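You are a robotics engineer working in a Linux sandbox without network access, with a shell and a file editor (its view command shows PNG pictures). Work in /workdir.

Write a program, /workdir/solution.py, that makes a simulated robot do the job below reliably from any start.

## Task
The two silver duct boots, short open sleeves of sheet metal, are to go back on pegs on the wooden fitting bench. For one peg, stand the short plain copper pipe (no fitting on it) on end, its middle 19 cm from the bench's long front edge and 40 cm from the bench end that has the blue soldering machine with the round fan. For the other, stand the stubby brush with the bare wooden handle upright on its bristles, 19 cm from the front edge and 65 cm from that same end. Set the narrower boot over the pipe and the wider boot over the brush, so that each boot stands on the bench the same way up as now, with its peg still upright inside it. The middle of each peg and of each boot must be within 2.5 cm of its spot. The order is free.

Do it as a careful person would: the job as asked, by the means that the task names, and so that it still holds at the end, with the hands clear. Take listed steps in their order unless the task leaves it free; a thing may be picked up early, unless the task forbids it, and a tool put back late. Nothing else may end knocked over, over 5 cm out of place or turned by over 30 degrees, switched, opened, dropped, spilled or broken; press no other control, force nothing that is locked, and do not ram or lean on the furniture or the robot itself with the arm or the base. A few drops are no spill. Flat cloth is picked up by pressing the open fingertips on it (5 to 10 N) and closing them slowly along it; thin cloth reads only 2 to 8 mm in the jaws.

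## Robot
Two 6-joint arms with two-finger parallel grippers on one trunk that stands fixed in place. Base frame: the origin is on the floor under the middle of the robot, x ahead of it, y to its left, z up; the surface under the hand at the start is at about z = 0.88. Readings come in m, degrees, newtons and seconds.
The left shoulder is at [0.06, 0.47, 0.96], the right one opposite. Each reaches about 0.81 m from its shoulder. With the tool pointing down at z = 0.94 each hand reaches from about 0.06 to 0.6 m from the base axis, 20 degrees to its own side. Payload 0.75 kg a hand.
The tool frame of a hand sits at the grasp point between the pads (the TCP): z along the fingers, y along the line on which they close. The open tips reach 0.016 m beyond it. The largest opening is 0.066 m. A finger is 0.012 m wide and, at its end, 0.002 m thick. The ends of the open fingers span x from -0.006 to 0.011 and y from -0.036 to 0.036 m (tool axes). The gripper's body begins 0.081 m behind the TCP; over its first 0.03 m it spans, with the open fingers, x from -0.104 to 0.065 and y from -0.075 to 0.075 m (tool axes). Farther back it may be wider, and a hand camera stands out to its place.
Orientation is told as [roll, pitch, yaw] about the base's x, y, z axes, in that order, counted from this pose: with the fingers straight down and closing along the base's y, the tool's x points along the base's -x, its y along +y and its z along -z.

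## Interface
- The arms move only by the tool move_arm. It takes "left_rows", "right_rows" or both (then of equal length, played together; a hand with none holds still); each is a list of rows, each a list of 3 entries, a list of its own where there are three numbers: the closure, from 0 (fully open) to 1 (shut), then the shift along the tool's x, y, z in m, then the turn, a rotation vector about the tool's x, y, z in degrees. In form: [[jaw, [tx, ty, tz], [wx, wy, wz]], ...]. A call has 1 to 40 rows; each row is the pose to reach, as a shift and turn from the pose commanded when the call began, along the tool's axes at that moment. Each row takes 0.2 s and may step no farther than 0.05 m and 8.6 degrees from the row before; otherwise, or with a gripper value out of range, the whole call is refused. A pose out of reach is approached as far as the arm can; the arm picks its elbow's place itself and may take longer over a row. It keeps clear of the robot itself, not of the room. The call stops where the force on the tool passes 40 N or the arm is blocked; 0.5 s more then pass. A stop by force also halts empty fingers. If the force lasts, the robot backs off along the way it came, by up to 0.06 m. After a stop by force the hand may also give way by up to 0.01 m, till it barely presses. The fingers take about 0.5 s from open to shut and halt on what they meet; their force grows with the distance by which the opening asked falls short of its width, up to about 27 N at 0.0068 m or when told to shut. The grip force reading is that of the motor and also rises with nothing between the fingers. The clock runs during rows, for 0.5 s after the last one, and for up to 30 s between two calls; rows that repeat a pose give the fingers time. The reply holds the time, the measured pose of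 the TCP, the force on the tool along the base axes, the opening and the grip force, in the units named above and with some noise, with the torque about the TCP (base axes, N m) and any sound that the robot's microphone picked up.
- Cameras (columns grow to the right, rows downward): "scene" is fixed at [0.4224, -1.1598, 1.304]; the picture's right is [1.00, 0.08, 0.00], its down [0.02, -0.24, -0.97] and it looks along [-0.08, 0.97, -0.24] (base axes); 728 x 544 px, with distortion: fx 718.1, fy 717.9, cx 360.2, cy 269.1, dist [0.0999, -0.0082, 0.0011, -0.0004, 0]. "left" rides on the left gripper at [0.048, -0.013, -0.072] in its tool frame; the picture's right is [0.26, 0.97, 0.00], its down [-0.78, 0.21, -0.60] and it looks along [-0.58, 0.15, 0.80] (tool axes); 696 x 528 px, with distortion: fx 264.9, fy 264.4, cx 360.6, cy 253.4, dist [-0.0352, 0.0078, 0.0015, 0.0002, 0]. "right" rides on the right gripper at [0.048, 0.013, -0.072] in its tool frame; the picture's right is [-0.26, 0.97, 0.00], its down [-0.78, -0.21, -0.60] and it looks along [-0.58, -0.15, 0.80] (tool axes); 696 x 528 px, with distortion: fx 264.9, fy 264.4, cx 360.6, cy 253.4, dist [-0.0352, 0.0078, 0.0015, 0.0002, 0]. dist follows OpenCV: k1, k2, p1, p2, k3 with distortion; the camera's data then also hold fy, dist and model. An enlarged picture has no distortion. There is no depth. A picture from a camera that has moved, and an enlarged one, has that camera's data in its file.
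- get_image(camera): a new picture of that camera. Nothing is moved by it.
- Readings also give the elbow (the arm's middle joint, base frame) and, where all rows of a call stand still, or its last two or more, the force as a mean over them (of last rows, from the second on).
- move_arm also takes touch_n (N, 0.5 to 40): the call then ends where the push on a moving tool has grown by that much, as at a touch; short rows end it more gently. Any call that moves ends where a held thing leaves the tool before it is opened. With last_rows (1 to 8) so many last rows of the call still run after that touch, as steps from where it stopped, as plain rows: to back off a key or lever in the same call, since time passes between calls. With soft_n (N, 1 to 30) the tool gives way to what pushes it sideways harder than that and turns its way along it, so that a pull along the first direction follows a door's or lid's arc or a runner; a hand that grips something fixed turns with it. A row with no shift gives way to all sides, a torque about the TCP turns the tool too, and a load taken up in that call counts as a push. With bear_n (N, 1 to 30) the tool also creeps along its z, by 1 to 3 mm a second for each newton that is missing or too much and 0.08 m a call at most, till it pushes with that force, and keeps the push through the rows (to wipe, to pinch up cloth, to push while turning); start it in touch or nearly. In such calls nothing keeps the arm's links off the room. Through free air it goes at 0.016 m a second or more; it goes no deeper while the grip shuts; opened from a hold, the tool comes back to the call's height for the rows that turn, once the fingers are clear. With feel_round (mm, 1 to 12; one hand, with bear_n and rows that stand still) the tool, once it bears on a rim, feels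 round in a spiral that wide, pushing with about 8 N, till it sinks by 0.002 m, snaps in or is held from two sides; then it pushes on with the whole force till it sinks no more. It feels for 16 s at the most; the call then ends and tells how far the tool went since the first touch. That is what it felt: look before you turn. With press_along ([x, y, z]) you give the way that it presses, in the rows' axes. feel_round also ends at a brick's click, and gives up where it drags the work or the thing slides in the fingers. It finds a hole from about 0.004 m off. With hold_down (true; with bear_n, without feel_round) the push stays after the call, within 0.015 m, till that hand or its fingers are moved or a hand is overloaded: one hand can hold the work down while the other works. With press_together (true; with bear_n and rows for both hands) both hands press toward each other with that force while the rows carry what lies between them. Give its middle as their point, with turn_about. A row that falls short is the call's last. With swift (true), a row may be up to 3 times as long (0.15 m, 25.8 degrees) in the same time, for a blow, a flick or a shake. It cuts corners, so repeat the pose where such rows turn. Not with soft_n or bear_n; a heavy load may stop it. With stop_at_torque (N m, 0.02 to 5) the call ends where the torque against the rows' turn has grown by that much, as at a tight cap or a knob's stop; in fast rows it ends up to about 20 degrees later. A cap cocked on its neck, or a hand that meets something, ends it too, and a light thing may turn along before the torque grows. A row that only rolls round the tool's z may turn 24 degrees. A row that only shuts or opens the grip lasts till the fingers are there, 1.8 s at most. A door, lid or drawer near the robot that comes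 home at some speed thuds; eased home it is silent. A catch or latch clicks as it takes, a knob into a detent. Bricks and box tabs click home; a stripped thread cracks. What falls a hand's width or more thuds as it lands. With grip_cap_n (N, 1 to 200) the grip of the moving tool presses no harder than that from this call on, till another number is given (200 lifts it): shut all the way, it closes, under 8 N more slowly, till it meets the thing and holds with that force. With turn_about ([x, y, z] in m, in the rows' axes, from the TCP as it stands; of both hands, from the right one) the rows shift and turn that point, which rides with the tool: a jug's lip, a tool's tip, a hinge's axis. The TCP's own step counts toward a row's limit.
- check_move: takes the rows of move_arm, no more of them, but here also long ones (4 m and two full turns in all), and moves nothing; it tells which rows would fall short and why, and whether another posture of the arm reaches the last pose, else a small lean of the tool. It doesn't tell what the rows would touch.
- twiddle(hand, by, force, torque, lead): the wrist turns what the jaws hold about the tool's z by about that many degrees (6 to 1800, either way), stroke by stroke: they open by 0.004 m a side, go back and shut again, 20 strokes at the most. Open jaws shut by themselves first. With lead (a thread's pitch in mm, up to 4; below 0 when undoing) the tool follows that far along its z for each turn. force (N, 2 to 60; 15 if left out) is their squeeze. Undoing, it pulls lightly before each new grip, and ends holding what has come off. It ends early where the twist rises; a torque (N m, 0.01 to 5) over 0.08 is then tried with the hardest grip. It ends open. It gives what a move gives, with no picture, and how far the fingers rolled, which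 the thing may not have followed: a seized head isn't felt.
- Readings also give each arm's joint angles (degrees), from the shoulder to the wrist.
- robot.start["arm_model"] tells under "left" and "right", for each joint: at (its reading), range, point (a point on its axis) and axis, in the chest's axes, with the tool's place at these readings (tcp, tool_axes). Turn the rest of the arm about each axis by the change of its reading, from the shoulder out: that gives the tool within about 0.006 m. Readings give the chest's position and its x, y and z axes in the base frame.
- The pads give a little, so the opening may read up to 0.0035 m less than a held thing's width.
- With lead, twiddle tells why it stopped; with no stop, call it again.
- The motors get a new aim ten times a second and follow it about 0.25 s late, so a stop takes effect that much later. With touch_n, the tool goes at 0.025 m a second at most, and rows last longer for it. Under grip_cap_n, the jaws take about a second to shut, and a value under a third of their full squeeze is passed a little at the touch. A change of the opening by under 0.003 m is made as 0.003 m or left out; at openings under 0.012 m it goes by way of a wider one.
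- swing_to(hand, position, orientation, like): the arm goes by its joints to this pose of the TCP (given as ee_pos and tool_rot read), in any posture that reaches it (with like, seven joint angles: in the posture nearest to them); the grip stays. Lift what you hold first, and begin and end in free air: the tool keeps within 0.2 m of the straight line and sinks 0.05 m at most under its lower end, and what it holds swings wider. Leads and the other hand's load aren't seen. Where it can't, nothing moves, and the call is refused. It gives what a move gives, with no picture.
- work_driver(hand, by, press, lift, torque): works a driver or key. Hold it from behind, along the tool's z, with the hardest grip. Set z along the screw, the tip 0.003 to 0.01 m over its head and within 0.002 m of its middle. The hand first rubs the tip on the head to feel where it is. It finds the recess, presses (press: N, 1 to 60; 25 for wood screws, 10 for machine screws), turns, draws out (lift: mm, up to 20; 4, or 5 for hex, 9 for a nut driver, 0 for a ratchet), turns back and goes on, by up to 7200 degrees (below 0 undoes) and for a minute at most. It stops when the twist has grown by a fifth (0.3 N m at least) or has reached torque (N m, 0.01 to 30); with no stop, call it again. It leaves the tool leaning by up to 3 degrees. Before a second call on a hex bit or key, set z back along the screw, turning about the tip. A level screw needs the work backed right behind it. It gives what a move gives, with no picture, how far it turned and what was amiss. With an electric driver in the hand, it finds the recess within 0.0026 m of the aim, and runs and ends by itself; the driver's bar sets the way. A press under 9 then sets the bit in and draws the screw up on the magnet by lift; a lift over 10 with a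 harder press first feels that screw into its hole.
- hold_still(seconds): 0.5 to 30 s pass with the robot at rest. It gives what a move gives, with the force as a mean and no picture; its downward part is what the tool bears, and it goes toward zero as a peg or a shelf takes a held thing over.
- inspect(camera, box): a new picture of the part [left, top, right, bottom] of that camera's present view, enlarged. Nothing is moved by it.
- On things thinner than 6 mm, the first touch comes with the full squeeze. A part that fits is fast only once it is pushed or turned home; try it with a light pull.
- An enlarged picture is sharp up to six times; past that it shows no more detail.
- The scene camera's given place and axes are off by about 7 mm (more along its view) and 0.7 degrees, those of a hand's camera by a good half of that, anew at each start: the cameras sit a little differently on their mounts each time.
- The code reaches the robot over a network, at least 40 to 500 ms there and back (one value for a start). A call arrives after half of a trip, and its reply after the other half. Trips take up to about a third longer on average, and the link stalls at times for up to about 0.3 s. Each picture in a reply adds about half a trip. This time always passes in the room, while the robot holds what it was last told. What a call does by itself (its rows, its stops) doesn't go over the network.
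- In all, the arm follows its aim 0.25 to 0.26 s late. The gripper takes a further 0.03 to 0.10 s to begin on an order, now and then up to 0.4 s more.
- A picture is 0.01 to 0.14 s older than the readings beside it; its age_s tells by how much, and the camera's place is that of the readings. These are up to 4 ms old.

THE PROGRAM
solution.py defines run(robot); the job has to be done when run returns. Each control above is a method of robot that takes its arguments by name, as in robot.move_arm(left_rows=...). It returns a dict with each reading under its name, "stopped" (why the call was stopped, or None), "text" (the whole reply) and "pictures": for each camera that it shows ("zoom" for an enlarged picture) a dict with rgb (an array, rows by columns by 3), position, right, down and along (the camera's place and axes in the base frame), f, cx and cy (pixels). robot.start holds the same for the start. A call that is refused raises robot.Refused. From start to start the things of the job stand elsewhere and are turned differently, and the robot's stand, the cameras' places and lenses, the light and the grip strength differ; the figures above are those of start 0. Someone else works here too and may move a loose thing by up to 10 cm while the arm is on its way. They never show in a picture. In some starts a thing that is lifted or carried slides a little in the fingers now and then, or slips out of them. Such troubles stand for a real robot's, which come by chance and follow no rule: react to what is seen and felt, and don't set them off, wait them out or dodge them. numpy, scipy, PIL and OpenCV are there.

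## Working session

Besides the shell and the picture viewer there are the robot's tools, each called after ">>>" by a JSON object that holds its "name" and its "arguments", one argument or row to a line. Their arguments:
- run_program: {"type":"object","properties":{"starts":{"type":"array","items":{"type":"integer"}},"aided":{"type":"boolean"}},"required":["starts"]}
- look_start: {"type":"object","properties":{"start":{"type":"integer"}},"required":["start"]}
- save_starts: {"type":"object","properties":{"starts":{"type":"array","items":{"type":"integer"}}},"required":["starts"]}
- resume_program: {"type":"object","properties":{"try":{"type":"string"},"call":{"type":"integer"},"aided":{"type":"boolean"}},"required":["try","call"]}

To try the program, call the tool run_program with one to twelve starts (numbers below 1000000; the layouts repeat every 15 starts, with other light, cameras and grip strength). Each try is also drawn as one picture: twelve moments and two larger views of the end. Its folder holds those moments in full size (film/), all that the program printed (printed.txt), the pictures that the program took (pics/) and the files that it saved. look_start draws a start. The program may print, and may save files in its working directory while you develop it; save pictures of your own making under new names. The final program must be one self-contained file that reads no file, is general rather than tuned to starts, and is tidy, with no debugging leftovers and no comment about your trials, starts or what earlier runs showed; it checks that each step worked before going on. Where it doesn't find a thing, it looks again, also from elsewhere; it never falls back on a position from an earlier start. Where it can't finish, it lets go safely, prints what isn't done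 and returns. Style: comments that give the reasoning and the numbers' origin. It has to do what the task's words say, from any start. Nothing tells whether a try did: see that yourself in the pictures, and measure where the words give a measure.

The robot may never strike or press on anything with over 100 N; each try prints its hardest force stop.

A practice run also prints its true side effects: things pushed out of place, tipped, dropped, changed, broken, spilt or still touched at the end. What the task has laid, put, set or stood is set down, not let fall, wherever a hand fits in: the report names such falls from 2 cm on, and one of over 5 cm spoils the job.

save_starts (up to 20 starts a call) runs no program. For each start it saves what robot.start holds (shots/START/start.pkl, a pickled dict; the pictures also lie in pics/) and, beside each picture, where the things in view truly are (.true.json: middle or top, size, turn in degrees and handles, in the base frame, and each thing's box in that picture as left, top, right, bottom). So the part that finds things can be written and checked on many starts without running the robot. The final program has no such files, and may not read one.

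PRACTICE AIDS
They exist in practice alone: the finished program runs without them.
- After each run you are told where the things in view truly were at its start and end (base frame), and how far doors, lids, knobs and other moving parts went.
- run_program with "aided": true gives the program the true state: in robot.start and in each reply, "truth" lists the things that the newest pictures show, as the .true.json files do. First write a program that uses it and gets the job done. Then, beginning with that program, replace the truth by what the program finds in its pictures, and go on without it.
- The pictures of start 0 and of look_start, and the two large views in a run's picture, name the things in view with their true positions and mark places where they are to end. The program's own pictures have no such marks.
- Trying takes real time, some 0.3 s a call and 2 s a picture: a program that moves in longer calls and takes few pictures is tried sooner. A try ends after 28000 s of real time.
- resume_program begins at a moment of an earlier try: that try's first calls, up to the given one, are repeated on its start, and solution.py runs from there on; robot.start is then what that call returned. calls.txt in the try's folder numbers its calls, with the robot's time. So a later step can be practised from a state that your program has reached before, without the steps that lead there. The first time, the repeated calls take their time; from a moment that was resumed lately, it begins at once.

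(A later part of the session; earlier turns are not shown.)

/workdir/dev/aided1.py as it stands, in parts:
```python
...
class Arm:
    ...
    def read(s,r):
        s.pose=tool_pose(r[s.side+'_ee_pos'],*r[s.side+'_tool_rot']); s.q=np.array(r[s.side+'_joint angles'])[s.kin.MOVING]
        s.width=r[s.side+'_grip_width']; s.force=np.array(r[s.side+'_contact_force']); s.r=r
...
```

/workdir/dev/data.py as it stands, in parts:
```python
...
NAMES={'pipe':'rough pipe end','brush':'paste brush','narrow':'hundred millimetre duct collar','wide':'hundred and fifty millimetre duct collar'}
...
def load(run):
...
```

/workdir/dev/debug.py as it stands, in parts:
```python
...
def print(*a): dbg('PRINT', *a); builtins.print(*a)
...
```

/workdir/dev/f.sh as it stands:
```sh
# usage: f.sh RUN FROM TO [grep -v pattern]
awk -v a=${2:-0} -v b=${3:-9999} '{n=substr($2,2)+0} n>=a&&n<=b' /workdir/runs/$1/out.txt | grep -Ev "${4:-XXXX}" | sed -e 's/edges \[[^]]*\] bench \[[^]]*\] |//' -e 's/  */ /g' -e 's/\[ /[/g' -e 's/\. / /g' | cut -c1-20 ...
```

>>> {"name": "run_program", "arguments": {
  "starts": [34,35,36,38,40,41,42,43,44],
  "aided": true
}}

```text
start 34: the program ran to its end; ended at 286 s after 175 calls; force stops 0; side effects: none; picture: runs/011_start34/film.png
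truly, at the start (base frame, m): rough pipe end middle [0.355, -0.18, 0.893], turned 90.0 degrees; paste brush middle [0.33, -0.053, 0.922], turned 90.0 degrees; hundred millimetre duct collar middle [0.299, -0.311, 0.925], turned 46.0 degrees; hundred and fifty millimetre duct collar middle [0.304, 0.293, 0.925], turned -28.0 degrees; lugged cable middle [0.555, 0.138, 0.891], turned -90.0 degrees; lugged cable middle [0.6, 0.138, 0.891], turned -90.0 degrees; sleeved cable middle [0.555, 0.282, 0.891], turned -90.0 degrees; cable tray middle [0.6, 0.21, 0.89], turned -90.0 degrees; sleeved cable middle [0.6, 0.282, 0.891], turned -90.0 degrees; lugged cable middle [0.645, 0.138, 0.891], turned -90.0 degrees; forty millimetre plastic elbow middle [0.35, 0.48, 0.902], turned 90.0 degrees; sleeved cable middle [0.645, 0.282, 0.891], turned -90.0 degrees; flux brush middle [0.71, -0.39, 0.92], turned 90.0 degrees
truly, at the end (base frame, m): rough pipe end middle [0.392, -0.18, 0.935], turned 64.0 degrees; paste brush middle [0.391, 0.069, 0.922], turned 120.0 degrees; hundred millimetre duct collar middle [0.384, -0.172, 0.925], turned 52.0 degrees; hundred and fifty millimetre duct collar middle [0.391, 0.066, 0.925], turned -68.0 degrees; forty millimetre plastic elbow middle [0.35, 0.48, 0.902], turned 90.0 degrees; sleeved cable middle [0.555, 0.282, 0.891], turned -90.0 degrees; solder reel middle [0.6, -0.46, 0.9], turned 90.0 degrees; press joint middle [0.531, 0.65, 0.898], turned -89.0 degrees; sleeved cable middle [0.6, 0.282, 0.891], turned -90.0 degrees; press joint middle [0.577, 0.65, 0.898], turned -91.0 degrees

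start 35: the program ran to its end; ended at 332 s after 144 calls; force stops 0; side effects: none; picture: runs/011_start35/film.png
truly, at the start (base frame, m): rough pipe end middle [0.405, -0.18, 0.893], turned 90.0 degrees; fitting bench top [0.38, 0.7, 0.88], turned 90.0 degrees; paste brush middle [0.389, -0.13, 0.922], turned 8.0 degrees; hundred millimetre duct collar middle [0.365, -0.366, 0.925], turned 26.0 degrees; hundred and fifty millimetre duct collar middle [0.387, 0.255, 0.925], turned 178.0 degrees; lugged cable middle [0.605, 0.138, 0.891], turned -90.0 degrees; lugged cable middle [0.65, 0.138, 0.891], turned -90.0 degrees; sleeved cable middle [0.605, 0.282, 0.891], turned -90.0 degrees; cable tray middle [0.65, 0.21, 0.89], turned -90.0 degrees; forty millimetre plastic elbow middle [0.4, 0.48, 0.902], turned 90.0 degrees; lugged cable middle [0.695, 0.138, 0.891], turned -90.0 degrees
truly, at the end (base frame, m): rough pipe end middle [0.44, -0.177, 0.935], turned 47.0 degrees; paste brush middle [0.44, 0.072, 0.922], turned 1.0 degrees; hundred millimetre duct collar middle [0.439, -0.183, 0.925], turned 23.0 degrees; hundred and fifty millimetre duct collar middle [0.439, 0.072, 0.925], turned 143.0 degrees; sleeved cable middle [0.605, 0.282, 0.891], turned -90.0 degrees; solder reel middle [0.65, -0.46, 0.9], turned 90.0 degrees; press joint middle [0.581, 0.65, 0.898], turned -89.0 degrees
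truly, parts that move: spark button slides from 0 (shut) to 4 (open) mm: -0 at the start, -0 to -0 on the way, -0 at the end
Trouble: the copper pipe has been moved

start 36: the program ran to its end; ended at 272 s after 132 calls; force stops 0; side effects: none; picture: runs/011_start36/film.png
truly, at the start (base frame, m): rough pipe end middle [0.355, -0.13, 0.893], turned 90.0 degrees; paste brush middle [0.291, -0.053, 0.922], turned 74.0 degrees; hundred millimetre duct collar middle [0.256, -0.253, 0.925], turned -16.0 degrees; hundred and fifty millimetre duct collar middle [0.352, 0.266, 0.925], turned 123.0 degrees; lugged cable middle [0.555, 0.188, 0.891], turned -90.0 degrees; lugged cable middle [0.6, 0.188, 0.891], turned -90.0 degrees; cable tray middle [0.6, 0.26, 0.89], turned -90.0 degrees; sleeved cable middle [0.555, 0.332, 0.891], turned -90.0 degrees; solder reel middle [0.6, -0.41, 0.9], turned 90.0 degrees; lugged cable middle [0.645, 0.188, 0.891], turned -90.0 degrees; sleeved cable middle [0.6, 0.332, 0.891], turned -90.0 degrees
truly, at the end (base frame, m): rough pipe end middle [0.394, -0.125, 0.935], turned 49.0 degrees; paste brush middle [0.39, 0.123, 0.922], turned 66.0 degrees; hundred millimetre duct collar middle [0.384, -0.127, 0.925], turned 6.0 degrees; hundred and fifty millimetre duct collar middle [0.39, 0.123, 0.925], turned 83.0 degrees; forty millimetre plastic elbow middle [0.35, 0.53, 0.902], turned 90.0 degrees; sleeved cable middle [0.555, 0.332, 0.891], turned -90.0 degrees; solder reel middle [0.6, -0.41, 0.9], turned 90.0 degrees; sleeved cable middle [0.6, 0.332, 0.891], turned -90.0 degrees; lugged cable middle [0.555, 0.188, 0.891], turned -90.0 degrees; cable tray middle [0.6, 0.26, 0.89], turned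 -90.0 degrees; sleeved cable middle [0.645, 0.332, 0.891], turned -90.0 degrees; press joint middle [0.531, 0.7, 0.898], turned -89.0 degrees

start 38: the program ran to its end; ended at 239 s after 136 calls; force stops 0; side effects: none; picture: runs/011_start38/film.png
truly, at the start (base frame, m): rough pipe end middle [0.405, -0.13, 0.893], turned 90.0 degrees; fitting bench top [0.38, 0.75, 0.88], turned 90.0 degrees; paste brush middle [0.385, -0.021, 0.922], turned -149.0 degrees; hundred millimetre duct collar middle [0.371, -0.271, 0.925], turned 49.0 degrees; hundred and fifty millimetre duct collar middle [0.44, 0.296, 0.925], turned -76.0 degrees; lugged cable middle [0.605, 0.188, 0.891], turned -90.0 degrees
truly, at the end (base frame, m): rough pipe end middle [0.443, -0.122, 0.935], turned 44.0 degrees; fitting bench top [0.38, 0.75, 0.88], turned 90.0 degrees; paste brush middle [0.446, 0.125, 0.922], turned -118.0 degrees; hundred millimetre duct collar middle [0.441, -0.13, 0.925], turned 25.0 degrees; hundred and fifty millimetre duct collar middle [0.444, 0.124, 0.925], turned -111.0 degrees; forty millimetre plastic elbow middle [0.4, 0.53, 0.902], turned 90.0 degrees; sleeved cable middle [0.605, 0.332, 0.891], turned -90.0 degrees; solder reel middle [0.65, -0.41, 0.9], turned 90.0 degrees

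start 40: the program ran to its end; ended at 360 s after 202 calls; force stops 0; side effects: none; picture: runs/011_start40/film.png
truly, at the start (base frame, m): rough pipe end middle [0.355, -0.18, 0.893], turned 90.0 degrees; paste brush middle [0.324, -0.039, 0.922], turned 63.0 degrees; hundred millimetre duct collar middle [0.286, -0.323, 0.925], turned 87.0 degrees; hundred and fifty millimetre duct collar middle [0.31, 0.21, 0.925], turned 121.0 degrees; lugged cable middle [0.555, 0.138, 0.891], turned -90.0 degrees; lugged cable middle [0.6, 0.138, 0.891], turned -90.0 degrees; sleeved cable middle [0.555, 0.282, 0.891], turned -90.0 degrees; cable tray middle [0.6, 0.21, 0.89], turned -90.0 degrees; lugged cable middle [0.645, 0.138, 0.891], turned -90.0 degrees; sleeved cable middle [0.6, 0.282, 0.891], turned -90.0 degrees; forty millimetre plastic elbow middle [0.35, 0.48, 0.902], turned 90.0 degrees; solder reel middle [0.6, -0.46, 0.9], turned 90.0 degrees; sleeved cable middle [0.645, 0.282, 0.891], turned -90.0 degrees
truly, at the end (base frame, m): rough pipe end middle [0.389, -0.18, 0.935], turned 59.0 degrees; fitting bench top [0.33, 0.7, 0.88], turned 90.0 degrees; paste brush middle [0.392, 0.067, 0.922], turned 62.0 degrees; hundred millimetre duct collar middle [0.391, -0.19, 0.925], turned 106.0 degrees; hundred and fifty millimetre duct collar middle [0.391, 0.066, 0.925], turned 99.0 degrees; forty millimetre plastic elbow middle [0.35, 0.48, 0.902], turned 90.0 degrees; sleeved cable middle [0.555, 0.282, 0.891], turned -90.0 degrees; solder reel middle [0.6, -0.46, 0.9], turned 90.0 degrees; press joint middle [0.531, 0.65, 0.898], turned -89.0 degrees; sleeved cable middle [0.6, 0.282, 0.891], turned -90.0 degrees; press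 joint middle [0.577, 0.65, 0.898], turned -91.0 degrees
Trouble: the narrower boot has been moved

start 41: the program ran to its end; ended at 310 s after 142 calls; force stops 0; side effects: none; picture: runs/011_start41/film.png
truly, at the start (base frame, m): rough pipe end middle [0.405, -0.18, 0.893], turned 90.0 degrees; paste brush middle [0.39, -0.102, 0.922], turned 118.0 degrees; hundred millimetre duct collar middle [0.336, -0.298, 0.925], turned -14.0 degrees; hundred and fifty millimetre duct collar middle [0.443, 0.313, 0.925], turned 143.0 degrees; lugged cable middle [0.605, 0.138, 0.891], turned -90.0 degrees; lugged cable middle [0.65, 0.138, 0.891], turned -90.0 degrees; sleeved cable middle [0.605, 0.282, 0.891], turned -90.0 degrees; cable tray middle [0.65, 0.21, 0.89], turned -90.0 degrees
truly, at the end (base frame, m): rough pipe end middle [0.441, -0.179, 0.935], turned 28.0 degrees; fitting bench top [0.38, 0.7, 0.88], turned 90.0 degrees; paste brush middle [0.439, 0.074, 0.922], turned 148.0 degrees; hundred millimetre duct collar middle [0.433, -0.177, 0.925], turned 8.0 degrees; hundred and fifty millimetre duct collar middle [0.443, 0.072, 0.925], turned 143.0 degrees; forty millimetre plastic elbow middle [0.4, 0.48, 0.902], turned 90.0 degrees; sleeved cable middle [0.605, 0.282, 0.891], turned -90.0 degrees; solder reel middle [0.65, -0.46, 0.9], turned 90.0 degrees; press joint middle [0.581, 0.65, 0.898], turned -89.0 degrees

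start 42: the program ran to its end; ended at 247 s after 143 calls; force stops 0; side effects: none; picture: runs/011_start42/film.png
truly, at the start (base frame, m): rough pipe end middle [0.355, -0.18, 0.893], turned 90.0 degrees; fitting bench top [0.33, 0.7, 0.88], turned 90.0 degrees; paste brush middle [0.291, -0.073, 0.922], turned -178.0 degrees; hundred millimetre duct collar middle [0.429, -0.407, 0.925], turned 59.0 degrees; hundred and fifty millimetre duct collar middle [0.304, 0.205, 0.925], turned -27.0 degrees; lugged cable middle [0.555, 0.138, 0.891], turned -90.0 degrees; lugged cable middle [0.6, 0.138, 0.891], turned -90.0 degrees; cable tray middle [0.6, 0.21, 0.89], turned -90.0 degrees; sleeved cable middle [0.555, 0.282, 0.891], turned -90.0 degrees; lugged cable middle [0.645, 0.138, 0.891], turned -90.0 degrees; sleeved cable middle [0.6, 0.282, 0.891], turned -90.0 degrees; solder reel middle [0.6, -0.46, 0.9], turned 90.0 degrees
truly, at the end (base frame, m): rough pipe end middle [0.396, -0.185, 0.935], turned 60.0 degrees; fitting bench top [0.33, 0.7, 0.88], turned 90.0 degrees; paste brush middle [0.391, 0.072, 0.922], turned -179.0 degrees; hundred millimetre duct collar middle [0.392, -0.172, 0.925], turned 50.0 degrees; hundred and fifty millimetre duct collar middle [0.39, 0.071, 0.925], turned -53.0 degrees; forty millimetre plastic elbow middle [0.35, 0.48, 0.902], turned 90.0 degrees; sleeved cable middle [0.555, 0.282, 0.891], turned -90.0 degrees; solder reel middle [0.6, -0.46, 0.9], turned 90.0 degrees; press joint middle [0.531, 0.65, 0.898], turned -89.0 degrees; sleeved cable middle [0.6, 0.282, 0.891], turned -90.0 degrees; press joint middle [0.577, 0.65, 0.898], turned -91.0 degrees

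start 43: the program ran to its end; ended at 276 s after 138 calls; force stops 0; side effects: none; picture: runs/011_start43/film.png
truly, at the start (base frame, m): rough pipe end middle [0.405, -0.18, 0.893], turned 90.0 degrees; fitting bench top [0.38, 0.7, 0.88], turned 90.0 degrees; paste brush middle [0.359, -0.063, 0.922], turned 85.0 degrees; hundred millimetre duct collar middle [0.438, -0.375, 0.925], turned -22.0 degrees; hundred and fifty millimetre duct collar middle [0.351, 0.301, 0.925], turned 127.0 degrees; lugged cable middle [0.605, 0.138, 0.891], turned -90.0 degrees; lugged cable middle [0.65, 0.138, 0.891], turned -90.0 degrees; sleeved cable middle [0.605, 0.282, 0.891], turned -90.0 degrees; cable tray middle [0.65, 0.21, 0.89], turned -90.0 degrees; forty millimetre plastic elbow middle [0.4, 0.48, 0.902], turned 90.0 degrees
truly, at the end (base frame, m): rough pipe end middle [0.44, -0.18, 0.935], turned -2.0 degrees; paste brush middle [0.442, 0.068, 0.922], turned 85.0 degrees; hundred millimetre duct collar middle [0.432, -0.173, 0.925], turned 17.0 degrees; hundred and fifty millimetre duct collar middle [0.441, 0.071, 0.925], turned 68.0 degrees; forty millimetre plastic elbow middle [0.4, 0.48, 0.902], turned 90.0 degrees; sleeved cable middle [0.605, 0.282, 0.891], turned -90.0 degrees; solder reel middle [0.65, -0.46, 0.9], turned 90.0 degrees; press joint middle [0.581, 0.65, 0.898], turned -89.0 degrees

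start 44: the program ran to its end; ended at 270 s after 139 calls; force stops 0; side effects: none; picture: runs/011_start44/film.png
truly, at the start (base frame, m): rough pipe end middle [0.355, -0.18, 0.893], turned 90.0 degrees; fitting bench top [0.33, 0.7, 0.88], turned 90.0 degrees; paste brush middle [0.293, -0.05, 0.922], turned -156.0 degrees; hundred millimetre duct collar middle [0.405, -0.312, 0.925], turned -61.0 degrees; hundred and fifty millimetre duct collar middle [0.334, 0.282, 0.925], turned 124.0 degrees; lugged cable middle [0.555, 0.138, 0.891], turned -90.0 degrees; lugged cable middle [0.6, 0.138, 0.891], turned -90.0 degrees; sleeved cable middle [0.555, 0.282, 0.891], turned -90.0 degrees; cable tray middle [0.6, 0.21, 0.89], turned -90.0 degrees; lugged cable middle [0.645, 0.138, 0.891], turned -90.0 degrees; sleeved cable middle [0.6, 0.282, 0.891], turned -90.0 degrees; forty millimetre plastic elbow middle [0.35, 0.48, 0.902], turned 90.0 degrees
truly, at the end (base frame, m): rough pipe end middle [0.393, -0.18, 0.935], turned -90.0 degrees; fitting bench top [0.33, 0.7, 0.88], turned 90.0 degrees; paste brush middle [0.394, 0.07, 0.922], turned -154.0 degrees; hundred millimetre duct collar middle [0.39, -0.179, 0.925], turned -53.0 degrees; hundred and fifty millimetre duct collar middle [0.395, 0.07, 0.925], turned 82.0 degrees; forty millimetre plastic elbow middle [0.35, 0.48, 0.902], turned 90.0 degrees; sleeved cable middle [0.555, 0.282, 0.891], turned -90.0 degrees; solder reel middle [0.6, -0.46, 0.9], turned 90.0 degrees; press joint middle [0.531, 0.65, 0.898], turned -89.0 degrees; sleeved cable middle [0.6, 0.282, 0.891], turned -90.0 degrees; press joint middle [0.577, 0.65, 0.898], turned -91.0 degrees
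```

```bash
cd /workdir/dev
cat > health.py <<'E'
import pickle,glob,sys,re,numpy as np
from data import NAMES
np.set_printoptions(suppress=True,linewidth=200,precision=0)
for run in sorted(sum((glob.glob(f'/workdir/runs/{p}*') for p in sys.argv[1:]),[])):
    start,LOG,SNAP=pickle.load(open(run+'/log.pkl','rb')); txt=open(run+'/out.txt').read().split('\n')
    tr={}; ev=[]; load={}; cur=None; last={}
    marks={int(l.split()[1][1:]):l for l in txt if ' jaw ' in l}
    F=0; free=True; held=None
    plans=[(int(l.split()[1][1:]),l.split()[5]) for l in txt if ' PLAN ' in l]
    for i,(k,kw,r) in enumerate(LOG,1):
        s=SNAP.get(i-1); 
        if k=='move_arm':
            side='left' if 'left_rows' in kw else 'right'; f=np.linalg.norm(r[side+'_contact_force'])
            if f>F: F,Fi=f,i
        if s is None: continue
        for t in r.get('truth',[]):
            for n,full in NAMES.items():
                if t['name']!=full: continue
                c=np.array(t['centre'])
                if n in tr and s['load']!=n:
                    d=np.linalg.norm(c-tr[n][0])*1000
                    if d>(2.5 if not tr[n][2] else 4) or abs(t['tilt']-tr[n][1])>5: ev.append(f"#{i} {n} {'release' if tr[n][2] else 'moved'} {(c-tr[n][0])*1000} t{tr[n][1]}>{t['tilt']}")
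                tr[n]=(c,t['tilt'],s['load']==n)
    errs=[(np.linalg.norm(np.array(m.group(2).split(),float)),m.group(1),l.split()[1]) for l in txt if ' look ' in l for m in re.finditer(r'(\w+) (?:\[[^\]]*\] )?e\[([^\]]*)\]',l) if int(l.split()[1][1:])>12]
    miss=[l.split()[1]+':'+l.split('MISSING')[1] for l in txt if 'MISSING' in l and int(l.split()[1][1:])>12 and 'HELD' in l or 'MISSING' in l and int(l.split()[1][1:])>12]
    print(run.split('/')[-1],f'Fmax {F:.0f}@{Fi}','worst',[(round(e),n,c) for e,n,c in sorted(errs)[::-1][:2]],'gate',sum('gate' in l for l in txt),'plans',''.join(p[0] for _,p in plans),'miss',*miss)
    for e in ev: print('     ',e)
E
python3 health.py 010 011
```

```text
010_start30 Fmax 33@113 worst [(7, 'wide', '#44'), (6, 'brush', '#44')] gate 0 plans bpnw miss #62: narrow
      #73 pipe release [ 2. -4. -1.] t175>180
010_start31 Fmax 31@130 worst [(6, 'narrow', '#97'), (5, 'pipe', '#56')] gate 0 plans bpnww miss
      #116 wide moved [9. 2. 0.] t0>0
010_start32 Fmax 32@22 worst [(7, 'narrow', '#88'), (7, 'narrow', '#99')] gate 0 plans bpnw miss
010_start33 Fmax 32@100 worst [(6, 'pipe', '#53'), (6, 'brush', '#56')] gate 0 plans bpnw miss
010_start37 Fmax 33@142 worst [(5, 'brush', '#27'), (5, 'brush', '#24')] gate 2 plans bpnnw miss #58: narrow
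010_start39 Fmax 29@81 worst [(237, 'wide', '#117'), (216, 'wide', '#121')] gate 0 plans bpnw miss
011_start34 Fmax 29@26 worst [(52, 'narrow', '#61'), (52, 'narrow', '#64')] gate 0 plans bppnw miss
      #49 narrow moved [ 35. -45.   0.] t0>0
011_start35 Fmax 32@121 worst [(7, 'narrow', '#48'), (7, 'pipe', '#140')] gate 0 plans bppnw miss
      #43 pipe moved [-42.  49.   0.] t90>90
011_start36 Fmax 33@124 worst [(6, 'narrow', '#91'), (5, 'narrow', '#83')] gate 0 plans bpnw miss
011_start38 Fmax 29@109 worst [(9, 'pipe', '#52'), (9, 'pipeL', '#14')] gate 0 plans bpnw miss
011_start40 Fmax 29@40 worst [(8, 'pipe', '#56'), (8, 'pipe', '#58')] gate 0 plans bpbpnnw miss
      #130 narrow moved [ 19. -85.   0.] t0>0
011_start41 Fmax 29@118 worst [(6, 'wide', '#41'), (6, 'wide', '#114')] gate 0 plans bpnw miss
011_start42 Fmax 30@116 worst [(13, 'pipeL', '#19'), (4, 'wide', '#115')] gate 1 plans bpnw miss
011_start43 Fmax 31@97 worst [(7, 'narrow', '#77'), (7, 'narrow', '#67')] gate 0 plans bpnw miss
      #67 narrow moved [ 0. -3.  0.] t0>0
011_start44 Fmax 33@137 worst [(5, 'pipe', '#56'), (5, 'narrow', '#83')] gate 1 plans bpnw miss #56: narrow #58: narrow #65: narrow
      #43 narrow moved [-56.  32.   0.] t0>0
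      #52 narrow moved [ 6. -5.  0.] t0>0
```

```bash
cd /workdir; sh dev/f.sh 011_start34 40 106 ' mv |jaw|fit brush|fit wide' | cut -c1-190 | head -60; echo;  sh dev/f.sh 011_start44 41 72 'jaw|fit brush|fit wide' | cut -c1-190
```

```text
 70.6 #40 down at [1.6 -1 1.9] lead [0.1 0.3 1.4 -0.3 -1.5 0.3] F [5.8, -10.4, 15.4]
 70.6 #41 look l cam [336 96 1006.] HELD brush e[1.4 -4.3 0.5] t4/2 tilt 3.5
 70.6 #41 STEP let_go
 76.5 #44 STEP survey
 78.3 #46 fit pipe n=1 m0.33 q0.54 s0.99 t0.57/0.57 tilt90 [356 -198 876.]
 78.3 #46 fit narrow n=1 m0.16 q0.50 s0.29 t0.66/0.66 tilt1 [300 -316 925.]
 78.3 #46 look l cam [298 118 1209.] brush [392.5 63.8] e[1.5 -5.2 -0.3] t0/0 | narrow [299.3 -318.8] e[0.3 -7.8 -0.8] t0/0 | pipeL [355.8 -184.6] e[0.8 -4.6 -0.4] t90/90 |
 78.3 #46 PLAN pipe -> pipe [391 -187 879.] 24 cost 0.9 right open 0.066 q [36 32 79 14 91 33.] lean 25
 78.3 #46 STEP park
 88.0 #49 fit pipe n=1 m0.53 q0.74 s0.99 t0.72/0.72 tilt92 [357 -185 900.]
 88.0 #49 fit narrow n=1 m-0.11 q0.04 s0.46 t0.61/0.61 tilt0 [306 -317 923.]
 88.0 #49 look r cam [403 -182 1070.] pipeL [356.9 -184.1] e[1.9 -4.1 0 ] t90/90 |
 91.3 #52 fit pipe n=1 m0.58 q0.80 s0.94 t0.82/0.82 tilt90 [357 -184 896.]
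 91.3 #52 look r cam [378 -184 1024.] pipeL [357.6 -183.7] e[2.6 -3.7 0.2] t90/90 |
 97.5 #56 STEP set_down
 98.9 #58 fit pipe n=1 m0.48 q0.78 s0.70 t0.83/0.83 tilt90 [359 -184 928.]
 98.9 #58 fit pipe n=400 m0.49 q0.79 s0.69 t0.87/0.87 tilt90 [358 -184 928.]
 98.9 #58 look r cam [361 -184 1018.] HELD pipe e[3.6 -3.7 1.9] t90/90 tilt 90.2
 106.7 #61 fit pipe n=1 m0.36 q0.64 s0.70 t0.85/0.85 tilt1 [391 -186 981.]
 106.7 #61 fit pipe n=400 m0.38 q0.67 s0.67 t0.83/0.83 tilt1 [390 -185 977.]
 106.7 #61 fit narrow n=1 m0.11 q0.38 s0.38 t0.80/0.80 tilt3 [305 -318 928.]
 106.7 #61 look r cam [312 -141 979.] narrow [300.5 -316.4] e[-33.5 39.6 0.4] t0/0 | HELD pipe e[1.5 -4.2 -5.7] t0/1 tilt 0.3
 110.2 #64 fit pipe n=1 m0.41 q0.70 s0.70 t0.85/0.85 tilt0 [389 -188 954.]
 110.2 #64 fit pipe n=400 m0.40 q0.68 s0.70 t0.85/0.85 tilt0 [389 -188 954.]
 110.2 #64 fit narrow n=1 m0.14 q0.42 s0.40 t0.83/0.83 tilt3 [300 -321 923.]
 110.2 #64 look r cam [311 -142 960.] narrow [300.6 -316.6] e[-33.4 39.4 0.5] t0/0 | HELD pipe e[-0.6 -1.5 -0.1] t0/1 tilt 0.4
 112.5 #65 STEP touch_down
 117.8 #70 down at [3 -1.6 0.5] lead [0.1 1.5 0.4 -0.2 -0.4 1.1] F [-1.2, -1.1, 10.9]
 117.8 #71 fit pipe n=1 m0.40 q0.68 s0.68 t0.83/0.83 tilt1 [394 -189 935.]
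 117.8 #71 fit pipe n=400 m0.40 q0.69 s0.68 t0.84/0.84 tilt1 [394 -189 935.]
 117.8 #71 look r cam [317 -145 936.] HELD pipe e[-0.6 -1.6 -1 ] t1/0 tilt 0.8
 117.8 #71 STEP let_go
 123.3 #74 STEP survey
 128.3 #76 fit narrow n=1 m-0.06 q0.18 s0.99 t0.55/0.55 tilt1 [331 -335 931.]
 128.3 #76 fit pipe n=1 m0.31 q0.52 s0.99 t0.73/0.73 tilt1 [394 -192 947.]
 128.3 #76 fit narrow n=1200 m0.42 q0.63 s0.99 t0.91/0.91 tilt0 [334 -363 923.]
 128.3 #76 look r cam [345 -192 1219.] brush [392.6 64.7] e[1.6 -4.3 0.9] t0/0 | narrow [334.2 -361.5] e[0.2 -5.5 0.4] t0/0 | pipe [396 -192.8] e[1 -4.8 0.4] t0/0 |
 128.3 #76 PLAN pipe -> pipe [392 -183 880.] 24 cost 0.0 right open 0.066 q [40 16 85 0 79 -6.] lean 0
 133.2 #78 fit pipe n=1 m0.43 q0.64 s0.99 t0.86/0.86 tilt1 [396 -193 942.]
 133.2 #78 look r cam [363 -227 1143.] pipe [396.5 -192.5] e[1.5 -4.5 0.4] t0/0 |
 136.2 #81 fit pipe n=1 m0.43 q0.64 s0.99 t0.91/0.91 tilt1 [396 -193 940.]
 136.2 #81 look r cam [363 -228 1089.] pipe [396.4 -192.2] e[1.4 -4.2 0.2] t0/0 |
 142.2 #85 STEP set_down
 144.8 #88 fit pipe n=1 m0.37 q0.68 s0.61 t0.92/0.92 tilt1 [397 -190 978.]
 144.8 #88 fit pipe n=400 m0.39 q0.70 s0.61 t0.92/0.92 tilt1 [396 -190 979.]
 144.8 #88 look r cam [360 -226 1087.] HELD pipe e[1.2 -5 -2 ] t1/0 tilt 1.1
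 147.5 #91 fit pipe n=1 m0.38 q0.68 s0.63 t0.92/0.92 tilt1 [392 -183 981.]
 147.5 #91 fit pipe n=400 m0.39 q0.69 s0.63 t0.92/0.92 tilt2 [393 -183 979.]
 147.5 #91 look r cam [357 -219 1090.] HELD pipe e[1.6 -4.3 -2.2] t1/1 tilt 0.5
 149.7 #93 fit pipe n=1 m0.39 q0.69 s0.63 t0.92/0.92 tilt0 [391 -184 951.]
 149.7 #93 fit pipe n=400 m0.39 q0.69 s0.64 t0.92/0.92 tilt1 [391 -184 950.]
 149.7 #93 look r cam [356 -219 1060.] HELD pipe e[0.9 -4.4 -2.4] t0/1 tilt 0.4
 149.7 #93 STEP touch_down
 157.2 #99 down at [2.1 0.6 -3.1] lead [0 0.9 1 0.2 -1.1 0.1] F [7.0, 3.9, 17.1]
 157.2 #100 fit pipe n=1 m0.39 q0.70 s0.61 t0.92/0.92 tilt1 [394 -183 933.]
 157.2 #100 fit pipe n=400 m0.39 q0.71 s0.61 t0.92/0.92 tilt3 [395 -182 931.]
 157.2 #100 look r cam [358 -219 1041.] HELD pipe e[1.2 -4 -2.4] t1/2 tilt 1.2
 157.2 #100 STEP let_go
 162.4 #103 STEP survey
 165.4 #105 fit pipe n=1 m0.29 q0.50 s0.99 t0.72/0.72 tilt1 [391 -184 947.]

 81.0 #41 mv l 18 [299 420 1162.] err [-1.5 0.3 2.4] 1.3 F [12 -3 10.] w 0.066
 89.7 #42 mv r 40 [285 -183 983.] err [-2.7 -1.2 -1.9] 0.8 F [-0 1 7.] w 0.066
 89.7 #43 fit pipe n=1 m0.45 q0.67 s0.94 t0.71/0.71 tilt88 [361 -183 896.]
 89.7 #43 look r cam [289 -182 1068.] pipeL [358 -180.9] e[3 -0.9 -0 ] t90/90 |
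 92.2 #44 mv r 4 [315 -185 936.] err [-2 -3.9 -2.3] 1.3 F [-1 2 7.] w 0.066
 93.3 #45 mv r 2 [317 -182 935.] err [0.1 -0.6 -2.7] 0.4 F [-7 -11 1.] w 0.066
 93.3 #46 fit pipe n=1 m0.53 q0.76 s0.90 t0.72/0.72 tilt90 [358 -182 894.]
 93.3 #46 look r cam [322 -182 1021.] pipeL [358 -181.] e[3 -1 0.] t90/90 |
 96.8 #48 mv r 4 [331 -180 910.] err [-1.3 0.7 -1.9] 0.4 F [0 3 8.] w 0.066
 98.4 #49 mv r 4 [340 -182 897.] err [0.5 -0.5 -1.9] 0.5 F [-2 0 6.] w 0.066
 99.9 #50 STEP set_down
 101.5 #51 mv r 4 [340 -182 922.] err [-0.4 0.3 -6.2] 0.4 F [0 -0 -11.] w 0.0271
 101.5 #52 fit pipe n=1 m0.41 q0.77 s0.52 t0.78/0.78 tilt90 [357 -181 920.]
 101.5 #52 fit pipe n=400 m0.45 q0.82 s0.52 t0.76/0.76 tilt88 [358 -181 920.]
 101.5 #52 look r cam [346 -181 1008.] HELD pipe e[4.1 -1.6 1.2] t88/90 tilt 88.4
 113.2 #54 mv r 46 [389 -185 1001.] err [-0.6 -2.4 3.6] 0.2 F [1 2 6.] w 0.0271
 114.3 #55 mv r 2 [389 -183 997.] err [-0.3 -0.7 -0.2] 0.1 F [-7 -11 -1.] w 0.0271
 114.3 #56 fit pipe n=1 m0.41 q0.76 s0.56 t0.89/0.89 tilt0 [391 -183 978.]
 114.3 #56 fit pipe n=400 m0.43 q0.78 s0.55 t0.90/0.90 tilt1 [392 -183 978.]
 114.3 #56 fit narrow n=1 m0.05 q0.27 s0.65 t0.64/0.64 tilt2 [417 -307 928.]
 114.3 #56 fit narrow n=47 m0.05 q0.30 s0.34 t0.55/0.55 tilt2 [342 -221 938.]
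 114.3 #56 look r cam [302 -184 993.] HELD pipe e[-0.8 -1.8 -4.8] t0/179 tilt 0.3 MISSING narrow
 117.2 #57 mv r 4 [390 -182 968.] err [0.8 1.1 -0.7] 0.2 F [0 3 6.] w 0.0271
 117.2 #58 fit pipe n=1 m0.42 q0.76 s0.56 t0.90/0.90 tilt0 [392 -182 949.]
 117.2 #58 fit pipe n=400 m0.42 q0.77 s0.56 t0.89/0.89 tilt1 [392 -182 948.]
 117.2 #58 fit narrow n=1 m0.06 q0.31 s0.39 t0.81/0.81 tilt3 [405 -319 928.]
 117.2 #58 look r cam [303 -183 963.] HELD pipe e[-1.2 -1.9 -4 ] t0/180 tilt 0.3 MISSING narrow
 117.2 #58 STEP touch_down
 119.8 #59 mv r 3 [389 -183 958.] err [-0.6 -0.3 -2.1] 0.5 F [-1 2 6.] w 0.0271
 125.6 #64 down at [0.9 0.5 -3.5] lead [0.1 1.6 0.8 -1.2 -0.1 1.8] F [-1.1, -1.4, 13.3]
 125.6 #65 fit pipe n=1 m0.41 q0.76 s0.54 t0.89/0.89 tilt1 [392 -182 931.]
 125.6 #65 fit pipe n=400 m0.42 q0.77 s0.54 t0.89/0.89 tilt1 [392 -182 931.]
 125.6 #65 fit narrow n=1 m0.08 q0.41 s0.28 t0.55/0.55 tilt2 [392 -323 911.]
 125.6 #65 gate rejects _see_thing
 125.6 #65 look r cam [304 -184 943.] HELD pipe e[-0.7 -1.9 -4.2] t1/180 tilt 0.7 MISSING narrow
 125.6 #65 STEP let_go
 131.1 #67 mv r 7 [350 -186 973.] err [-1.4 -3.4 -3.4] 1.4 F [6 12 -4.] w 0.066
 132.6 #68 mv r 4 [351 -186 1030.] err [0.6 0.1 0.4] 0.5 F [3 -1 -9.] w 0.066
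 132.6 #68 STEP survey
 137.4 #69 mv r 20 [394 -182 1143.] err [1.9 -0.6 3.4] 0.3 F [-18 -15 -18.] w 0.066
 137.4 #70 fit narrow n=1 m-0.18 q0.07 s0.99 t0.45/0.45 tilt0 [395 -328 930.]
 137.4 #70 fit pipe n=1 m0.27 q0.47 s0.99 t0.81/0.81 tilt1 [397 -182 926.]
 137.4 #70 fit narrow n=1200 m0.48 q0.68 s0.99 t0.91/0.91 tilt0 [359 -290 922.]
 137.4 #70 look r cam [346 -184 1214.] brush [397 67.4] e[3 -2.6 0.1] t0/0 | narrow [358.6 -289.4] e[3.6 -2.4 -0.4] t0/0 | pipe [395.9 -181.9] e[2.9 -1.9 -0.4] t0/180 |
 137.4 #70 PLAN narrow -> narrow [395 -181 880.] 24 cost 1.5 right open 0.03 q [39 -0 110 0 71 -6.] lean 0
 142.5 #71 mv r 12 [325 -253 1058.] err [0.6 1.1 -2.6] 0.7 F [12 10 6.] w 0.066
 142.5 #72 fit narrow n=1 m0.44 q0.66 s0.94 t0.90/0.90 tilt0 [358 -290 923.]
 142.5 #72 fit pipe n=1 m0.49 q0.70 s0.99 t0.93/0.93 tilt1 [399 -180 930.]
 142.5 #72 look r cam [291 -288 1130.] narrow [358.6 -289.3] e[3.6 -2.3 -0.6] t0/0 | pipe [396.4 -182.1] e[3.4 -2.1 -0.6] t0/180 |
```

```bash
cd /workdir; sh dev/f.sh 011_start40 0 135 ' mv |jaw| fit |STEP' | cut -c1-200 | awk 'NR<=24 || /PLAN|down/' ; grep ' look ' runs/011_start40/out.txt | sed -e 's/|.*//' -e 's/  */ /g' | awk 'NR<8||NR%4==0'; sh dev/f.sh 011_start43 56 68 'fit' | cut -c1-170
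```

```text
 6.3 #3 look r cam [271 -181 1216.] brush [321.7 -44.5] e[-2.3 -5.5 -0.3] t0/0 | narrow [294.6 -329.4] e[8.6 -6.4 -0.8] t0/0 | MISSING pipe wide
 13.9 #5 look r cam [327 -461 1208.] narrow [288.7 -326.5] e[2.7 -3.5 -1.3] t0/0 | MISSING pipe wide
 19.9 #7 look r cam [381 -304 1211.] MISSING pipe wide
 29.0 #10 look l cam [245 99 1202.] brush [321.3 -42 ] e[-2.7 -3 -0.8] t0/0 | pipeL [353.2 -183.8] e[-1.8 -3.8 -0.9] t90/90 | wide [310 207.9] e[-0 -2.1 -1.3] t0/0 |
 33.8 #12 look l cam [354 194 1197.] wide [306.7 207.8] e[-3.3 -2.2 -1.5] t0/0 |
 37.5 #14 look l cam [275 332 1212.] wide [307.5 207.8] e[-2.5 -2.2 -1.4] t0/0 |
 37.5 #14 PLAN brush -> brush [389 63 879.] 24 cost 0.3 left open 0.066 q [63 36 60 -1 69 3.] lean 15
 43.6 #16 look l cam [276 39 1100.] brush [322.5 -39.4] e[-1.5 -0.4 -1.7] t0/0 | pipeL [354.6 -179.1] e[-0.4 0.9 -1.8] t90/90 |
 46.3 #18 look l cam [282 28 1045.] brush [322.6 -39.4] e[-1.4 -0.4 -1.8] t0/0 | pipeL [354.4 -179.4] e[-0.6 0.6 -1.9] t90/90 |
 55.3 #24 look l cam [290 16 1043.] HELD brush e[-2 0.2 -1.3] t1/1 tilt 1.4
 59.7 #27 look l cam [360 119 1040.] HELD brush e[-3.1 0.5 -0.5] t0/1 tilt 0.5
 63.6 #30 look l cam [362 120 1009.] HELD brush e[-2.8 1.6 -0.4] t0/1 tilt 0.2
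 70.6 #35 down at [1.5 -1.6 0.6] lead [0.1 1 1.1 -0.1 -0.9 -0 ] F [3.6, -3.7, 14.2]
 70.6 #36 look l cam [361 119 996.] HELD brush e[-2.8 1.7 -1.4] t1/1 tilt 0.8
 80.3 #41 look l cam [298 116 1205.] brush [394.1 59.4] e[0.1 -0.6 -2 ] t0/0 | narrow [286.2 -326.1] e[0.2 -3.1 -2.5] t0/0 | pipeL [354.4 -179.8] e[-0.6 0.2 -2.1] t90/90 | wide [308.4 210.2] e[-1.6 0.
 80.3 #41 PLAN pipe -> pipe [390 -187 877.] 24 cost 0.9 right open 0.066 q [36 32 78 14 90 33.] lean 25
 90.9 #44 look r cam [403 -181 1070.] narrow [286.1 -324.2] e[0.1 -1.2 -1.9] t0/0 | pipeL [355.1 -179.4] e[0.1 0.6 -1.5] t90/90 |
 94.7 #47 look r cam [378 -178 1022.] pipeL [355.3 -179.2] e[0.3 0.8 -1.5] t90/90 |
 103.0 #53 look r cam [359 -178 1016.] HELD pipe e[0.1 1.6 -1.5] t90/90 tilt 90.0
 111.4 #56 look r cam [311 -140 982.] narrow [284.7 -323.5] e[-1.3 -0.5 -1.7] t0/0 | HELD pipe e[-4.6 6.2 -0.2] t1/1 tilt 0.8
 114.2 #58 look r cam [311 -141 952.] narrow [284.6 -323.3] e[-1.4 -0.3 -1.8] t0/0 | HELD pipe e[-3.5 5.5 -3.8] t0/1 tilt 0.2
 122.4 #64 down at [1.1 -1.7 -1.6] lead [0.1 1.3 0.7 -0 0 0.8] F [-1.1, -1.1, 9.4]
 122.4 #65 look r cam [312 -143 937.] HELD pipe e[-2.9 6 -1 ] t1/0 tilt 1.0
 133.2 #70 look r cam [344 -191 1216.] brush [392.6 59.8] e[-1.4 -0.2 -1.4] t0/0 | narrow [284.6 -322.3] e[-1.4 0.7 -1.9] t0/0 | pipe [393.2 -192 ] e[-1.8 1 -1.9] t0/0 |
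 133.2 #70 PLAN brush -> brush [388 70 878.] 24 cost 0.2 left open 0.066 q [52 25 77 -2 62 7.] lean 15
 168.0 #92 down at [1.3 -0.9 0.9] lead [-0.1 1 1.3 -0.2 -1.5 0.1] F [4.4, -4.5, 15.0]
 177.3 #98 PLAN pipe -> pipe [389 -180 878.] 24 cost 0.0 right open 0.066 q [40 16 86 0 78 -5.] lean 0
 209.8 #119 down at [0.8 1.7 2.5] lead [-0.1 0.7 1.5 -0.2 -1.5 0 ] F [8.3, 8.3, 16.6]
 218.8 #125 PLAN narrow -> narrow [388 -178 878.] 24 cost 1.7 right open 0.03 q [23 -13 124 0 69 -7.] lean 0
 234.3 #134 PLAN narrow -> narrow [388 -177 878.] 24 cost 1.7 right open 0.03 q [4 -18 129 0 69 4.] lean 0
 6.3 #3 look r edges [1, 1] bench [ 217.5 -596.9 879.2 30.5] 
 13.9 #5 look r edges [1, 2] bench [ 204.5 -586.3 878.7 3.8] 
 19.9 #7 look r edges [1, 3] bench [ 202.2 -586. 878.7 -0.5] 
 29.0 #10 look l edges [1, 3] bench [ 202.3 -587.8 878.7 6.4] 
 33.8 #12 look l edges [1, 3] bench [ 202.3 -587.7 878.5 5.3] 
 37.5 #14 look l edges [2, 3] bench [ 201.7 -587.2 878.6 3.7] 
 43.6 #16 look l edges [2, 4] bench [ 201.4 -587. 877.8 3.3] 
 46.3 #18 look l edges [2, 4] bench [ 201.4 -587.4 877.7 3.5] 
 70.6 #36 look l edges [2, 4] bench [ 201.4 -587.4 877.7 3.5] 
 103.0 #53 look r edges [2, 4] bench [ 202.3 -583.9 878.1 4.7] 
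 133.2 #70 look r edges [2, 5] bench [ 199.9 -580.9 878.1 2.5] 
 157.2 #84 look l edges [2, 5] bench [ 200.1 -580.7 878.2 3.4] 
 186.4 #101 look r edges [2, 5] bench [ 200.1 -579.5 878.1 3.5] 
 203.8 #115 look r edges [2, 5] bench [ 200.1 -578.6 878. 3.7] 
 227.1 #130 look r edges [2, 7] bench [ 200.1 -578.5 877.8 3.7] 
 249.8 #144 look r edges [2, 11] bench [ 200.4 -577.2 877.6 3.9] 
 272.0 #159 look r edges [2, 12] bench [ 200.5 -577. 877.7 4. ] 
 302.4 #175 look l edges [3, 14] bench [ 200.3 -576.9 877.9 4.2] 
 323.9 #190 look l edges [4, 14] bench [ 200.3 -576.7 878. 4.5] 
 117.6 #56 look r cam [436 -269 961.] HELD pipe e[0.4 6.6 1.6] t0/179 tilt 0.3
 117.6 #56 STEP touch_down
 120.0 #57 mv r 3 [437 -182 958.] err [-0.6 1.2 -0.5] 0.3 F [2 1 5.] w 0.0273
 124.9 #61 down at [0.7 1.8 0.9] lead [-0.1 1.4 0.7 0.5 -0.4 -1.2] F [2.5, -1.7, 11.0]
 124.9 #62 look r cam [435 -268 946.] HELD pipe e[-0.2 5.3 0.4] t0/180 tilt 0.5
 124.9 #62 STEP let_go
 127.4 #63 jaw 0.066 0.0659
 129.6 #64 mv r 7 [435 -219 977.] err [-1.6 2.2 1.6] 1.1 F [13 4 -5.] w 0.0659
 131.3 #65 mv r 4 [435 -219 1031.] err [0 -0.6 0.3] 0.5 F [1 2 -10.] w 0.0659
 131.3 #65 STEP survey
 138.3 #66 mv r 31 [415 -176 1146.] err [-2 -1.3 6 ] 0.6 F [-17 -16 -17.] w 0.0659
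 138.3 #67 look r cam [361 -175 1210.] brush [440.8 69 ] e[-1.2 1 1.1] t0/0 | narrow [439.8 -371.1] e[1.8 6.9 0.6] t0/0 | pipe [440.7 -175.5] e[0.7 4.5 0.6] t0/180 |
 138.3 #67 PLAN narrow -> narrow [440 -174 881.] 24 cost 1.6 right open 0.03 q [22 9 97 0 74 7.] lean 0
 142.5 #68 mv r 9 [427 -323 1062.] err [0.3 0.9 0.8] 0.5 F [18 8 7.] w 0.0659
```

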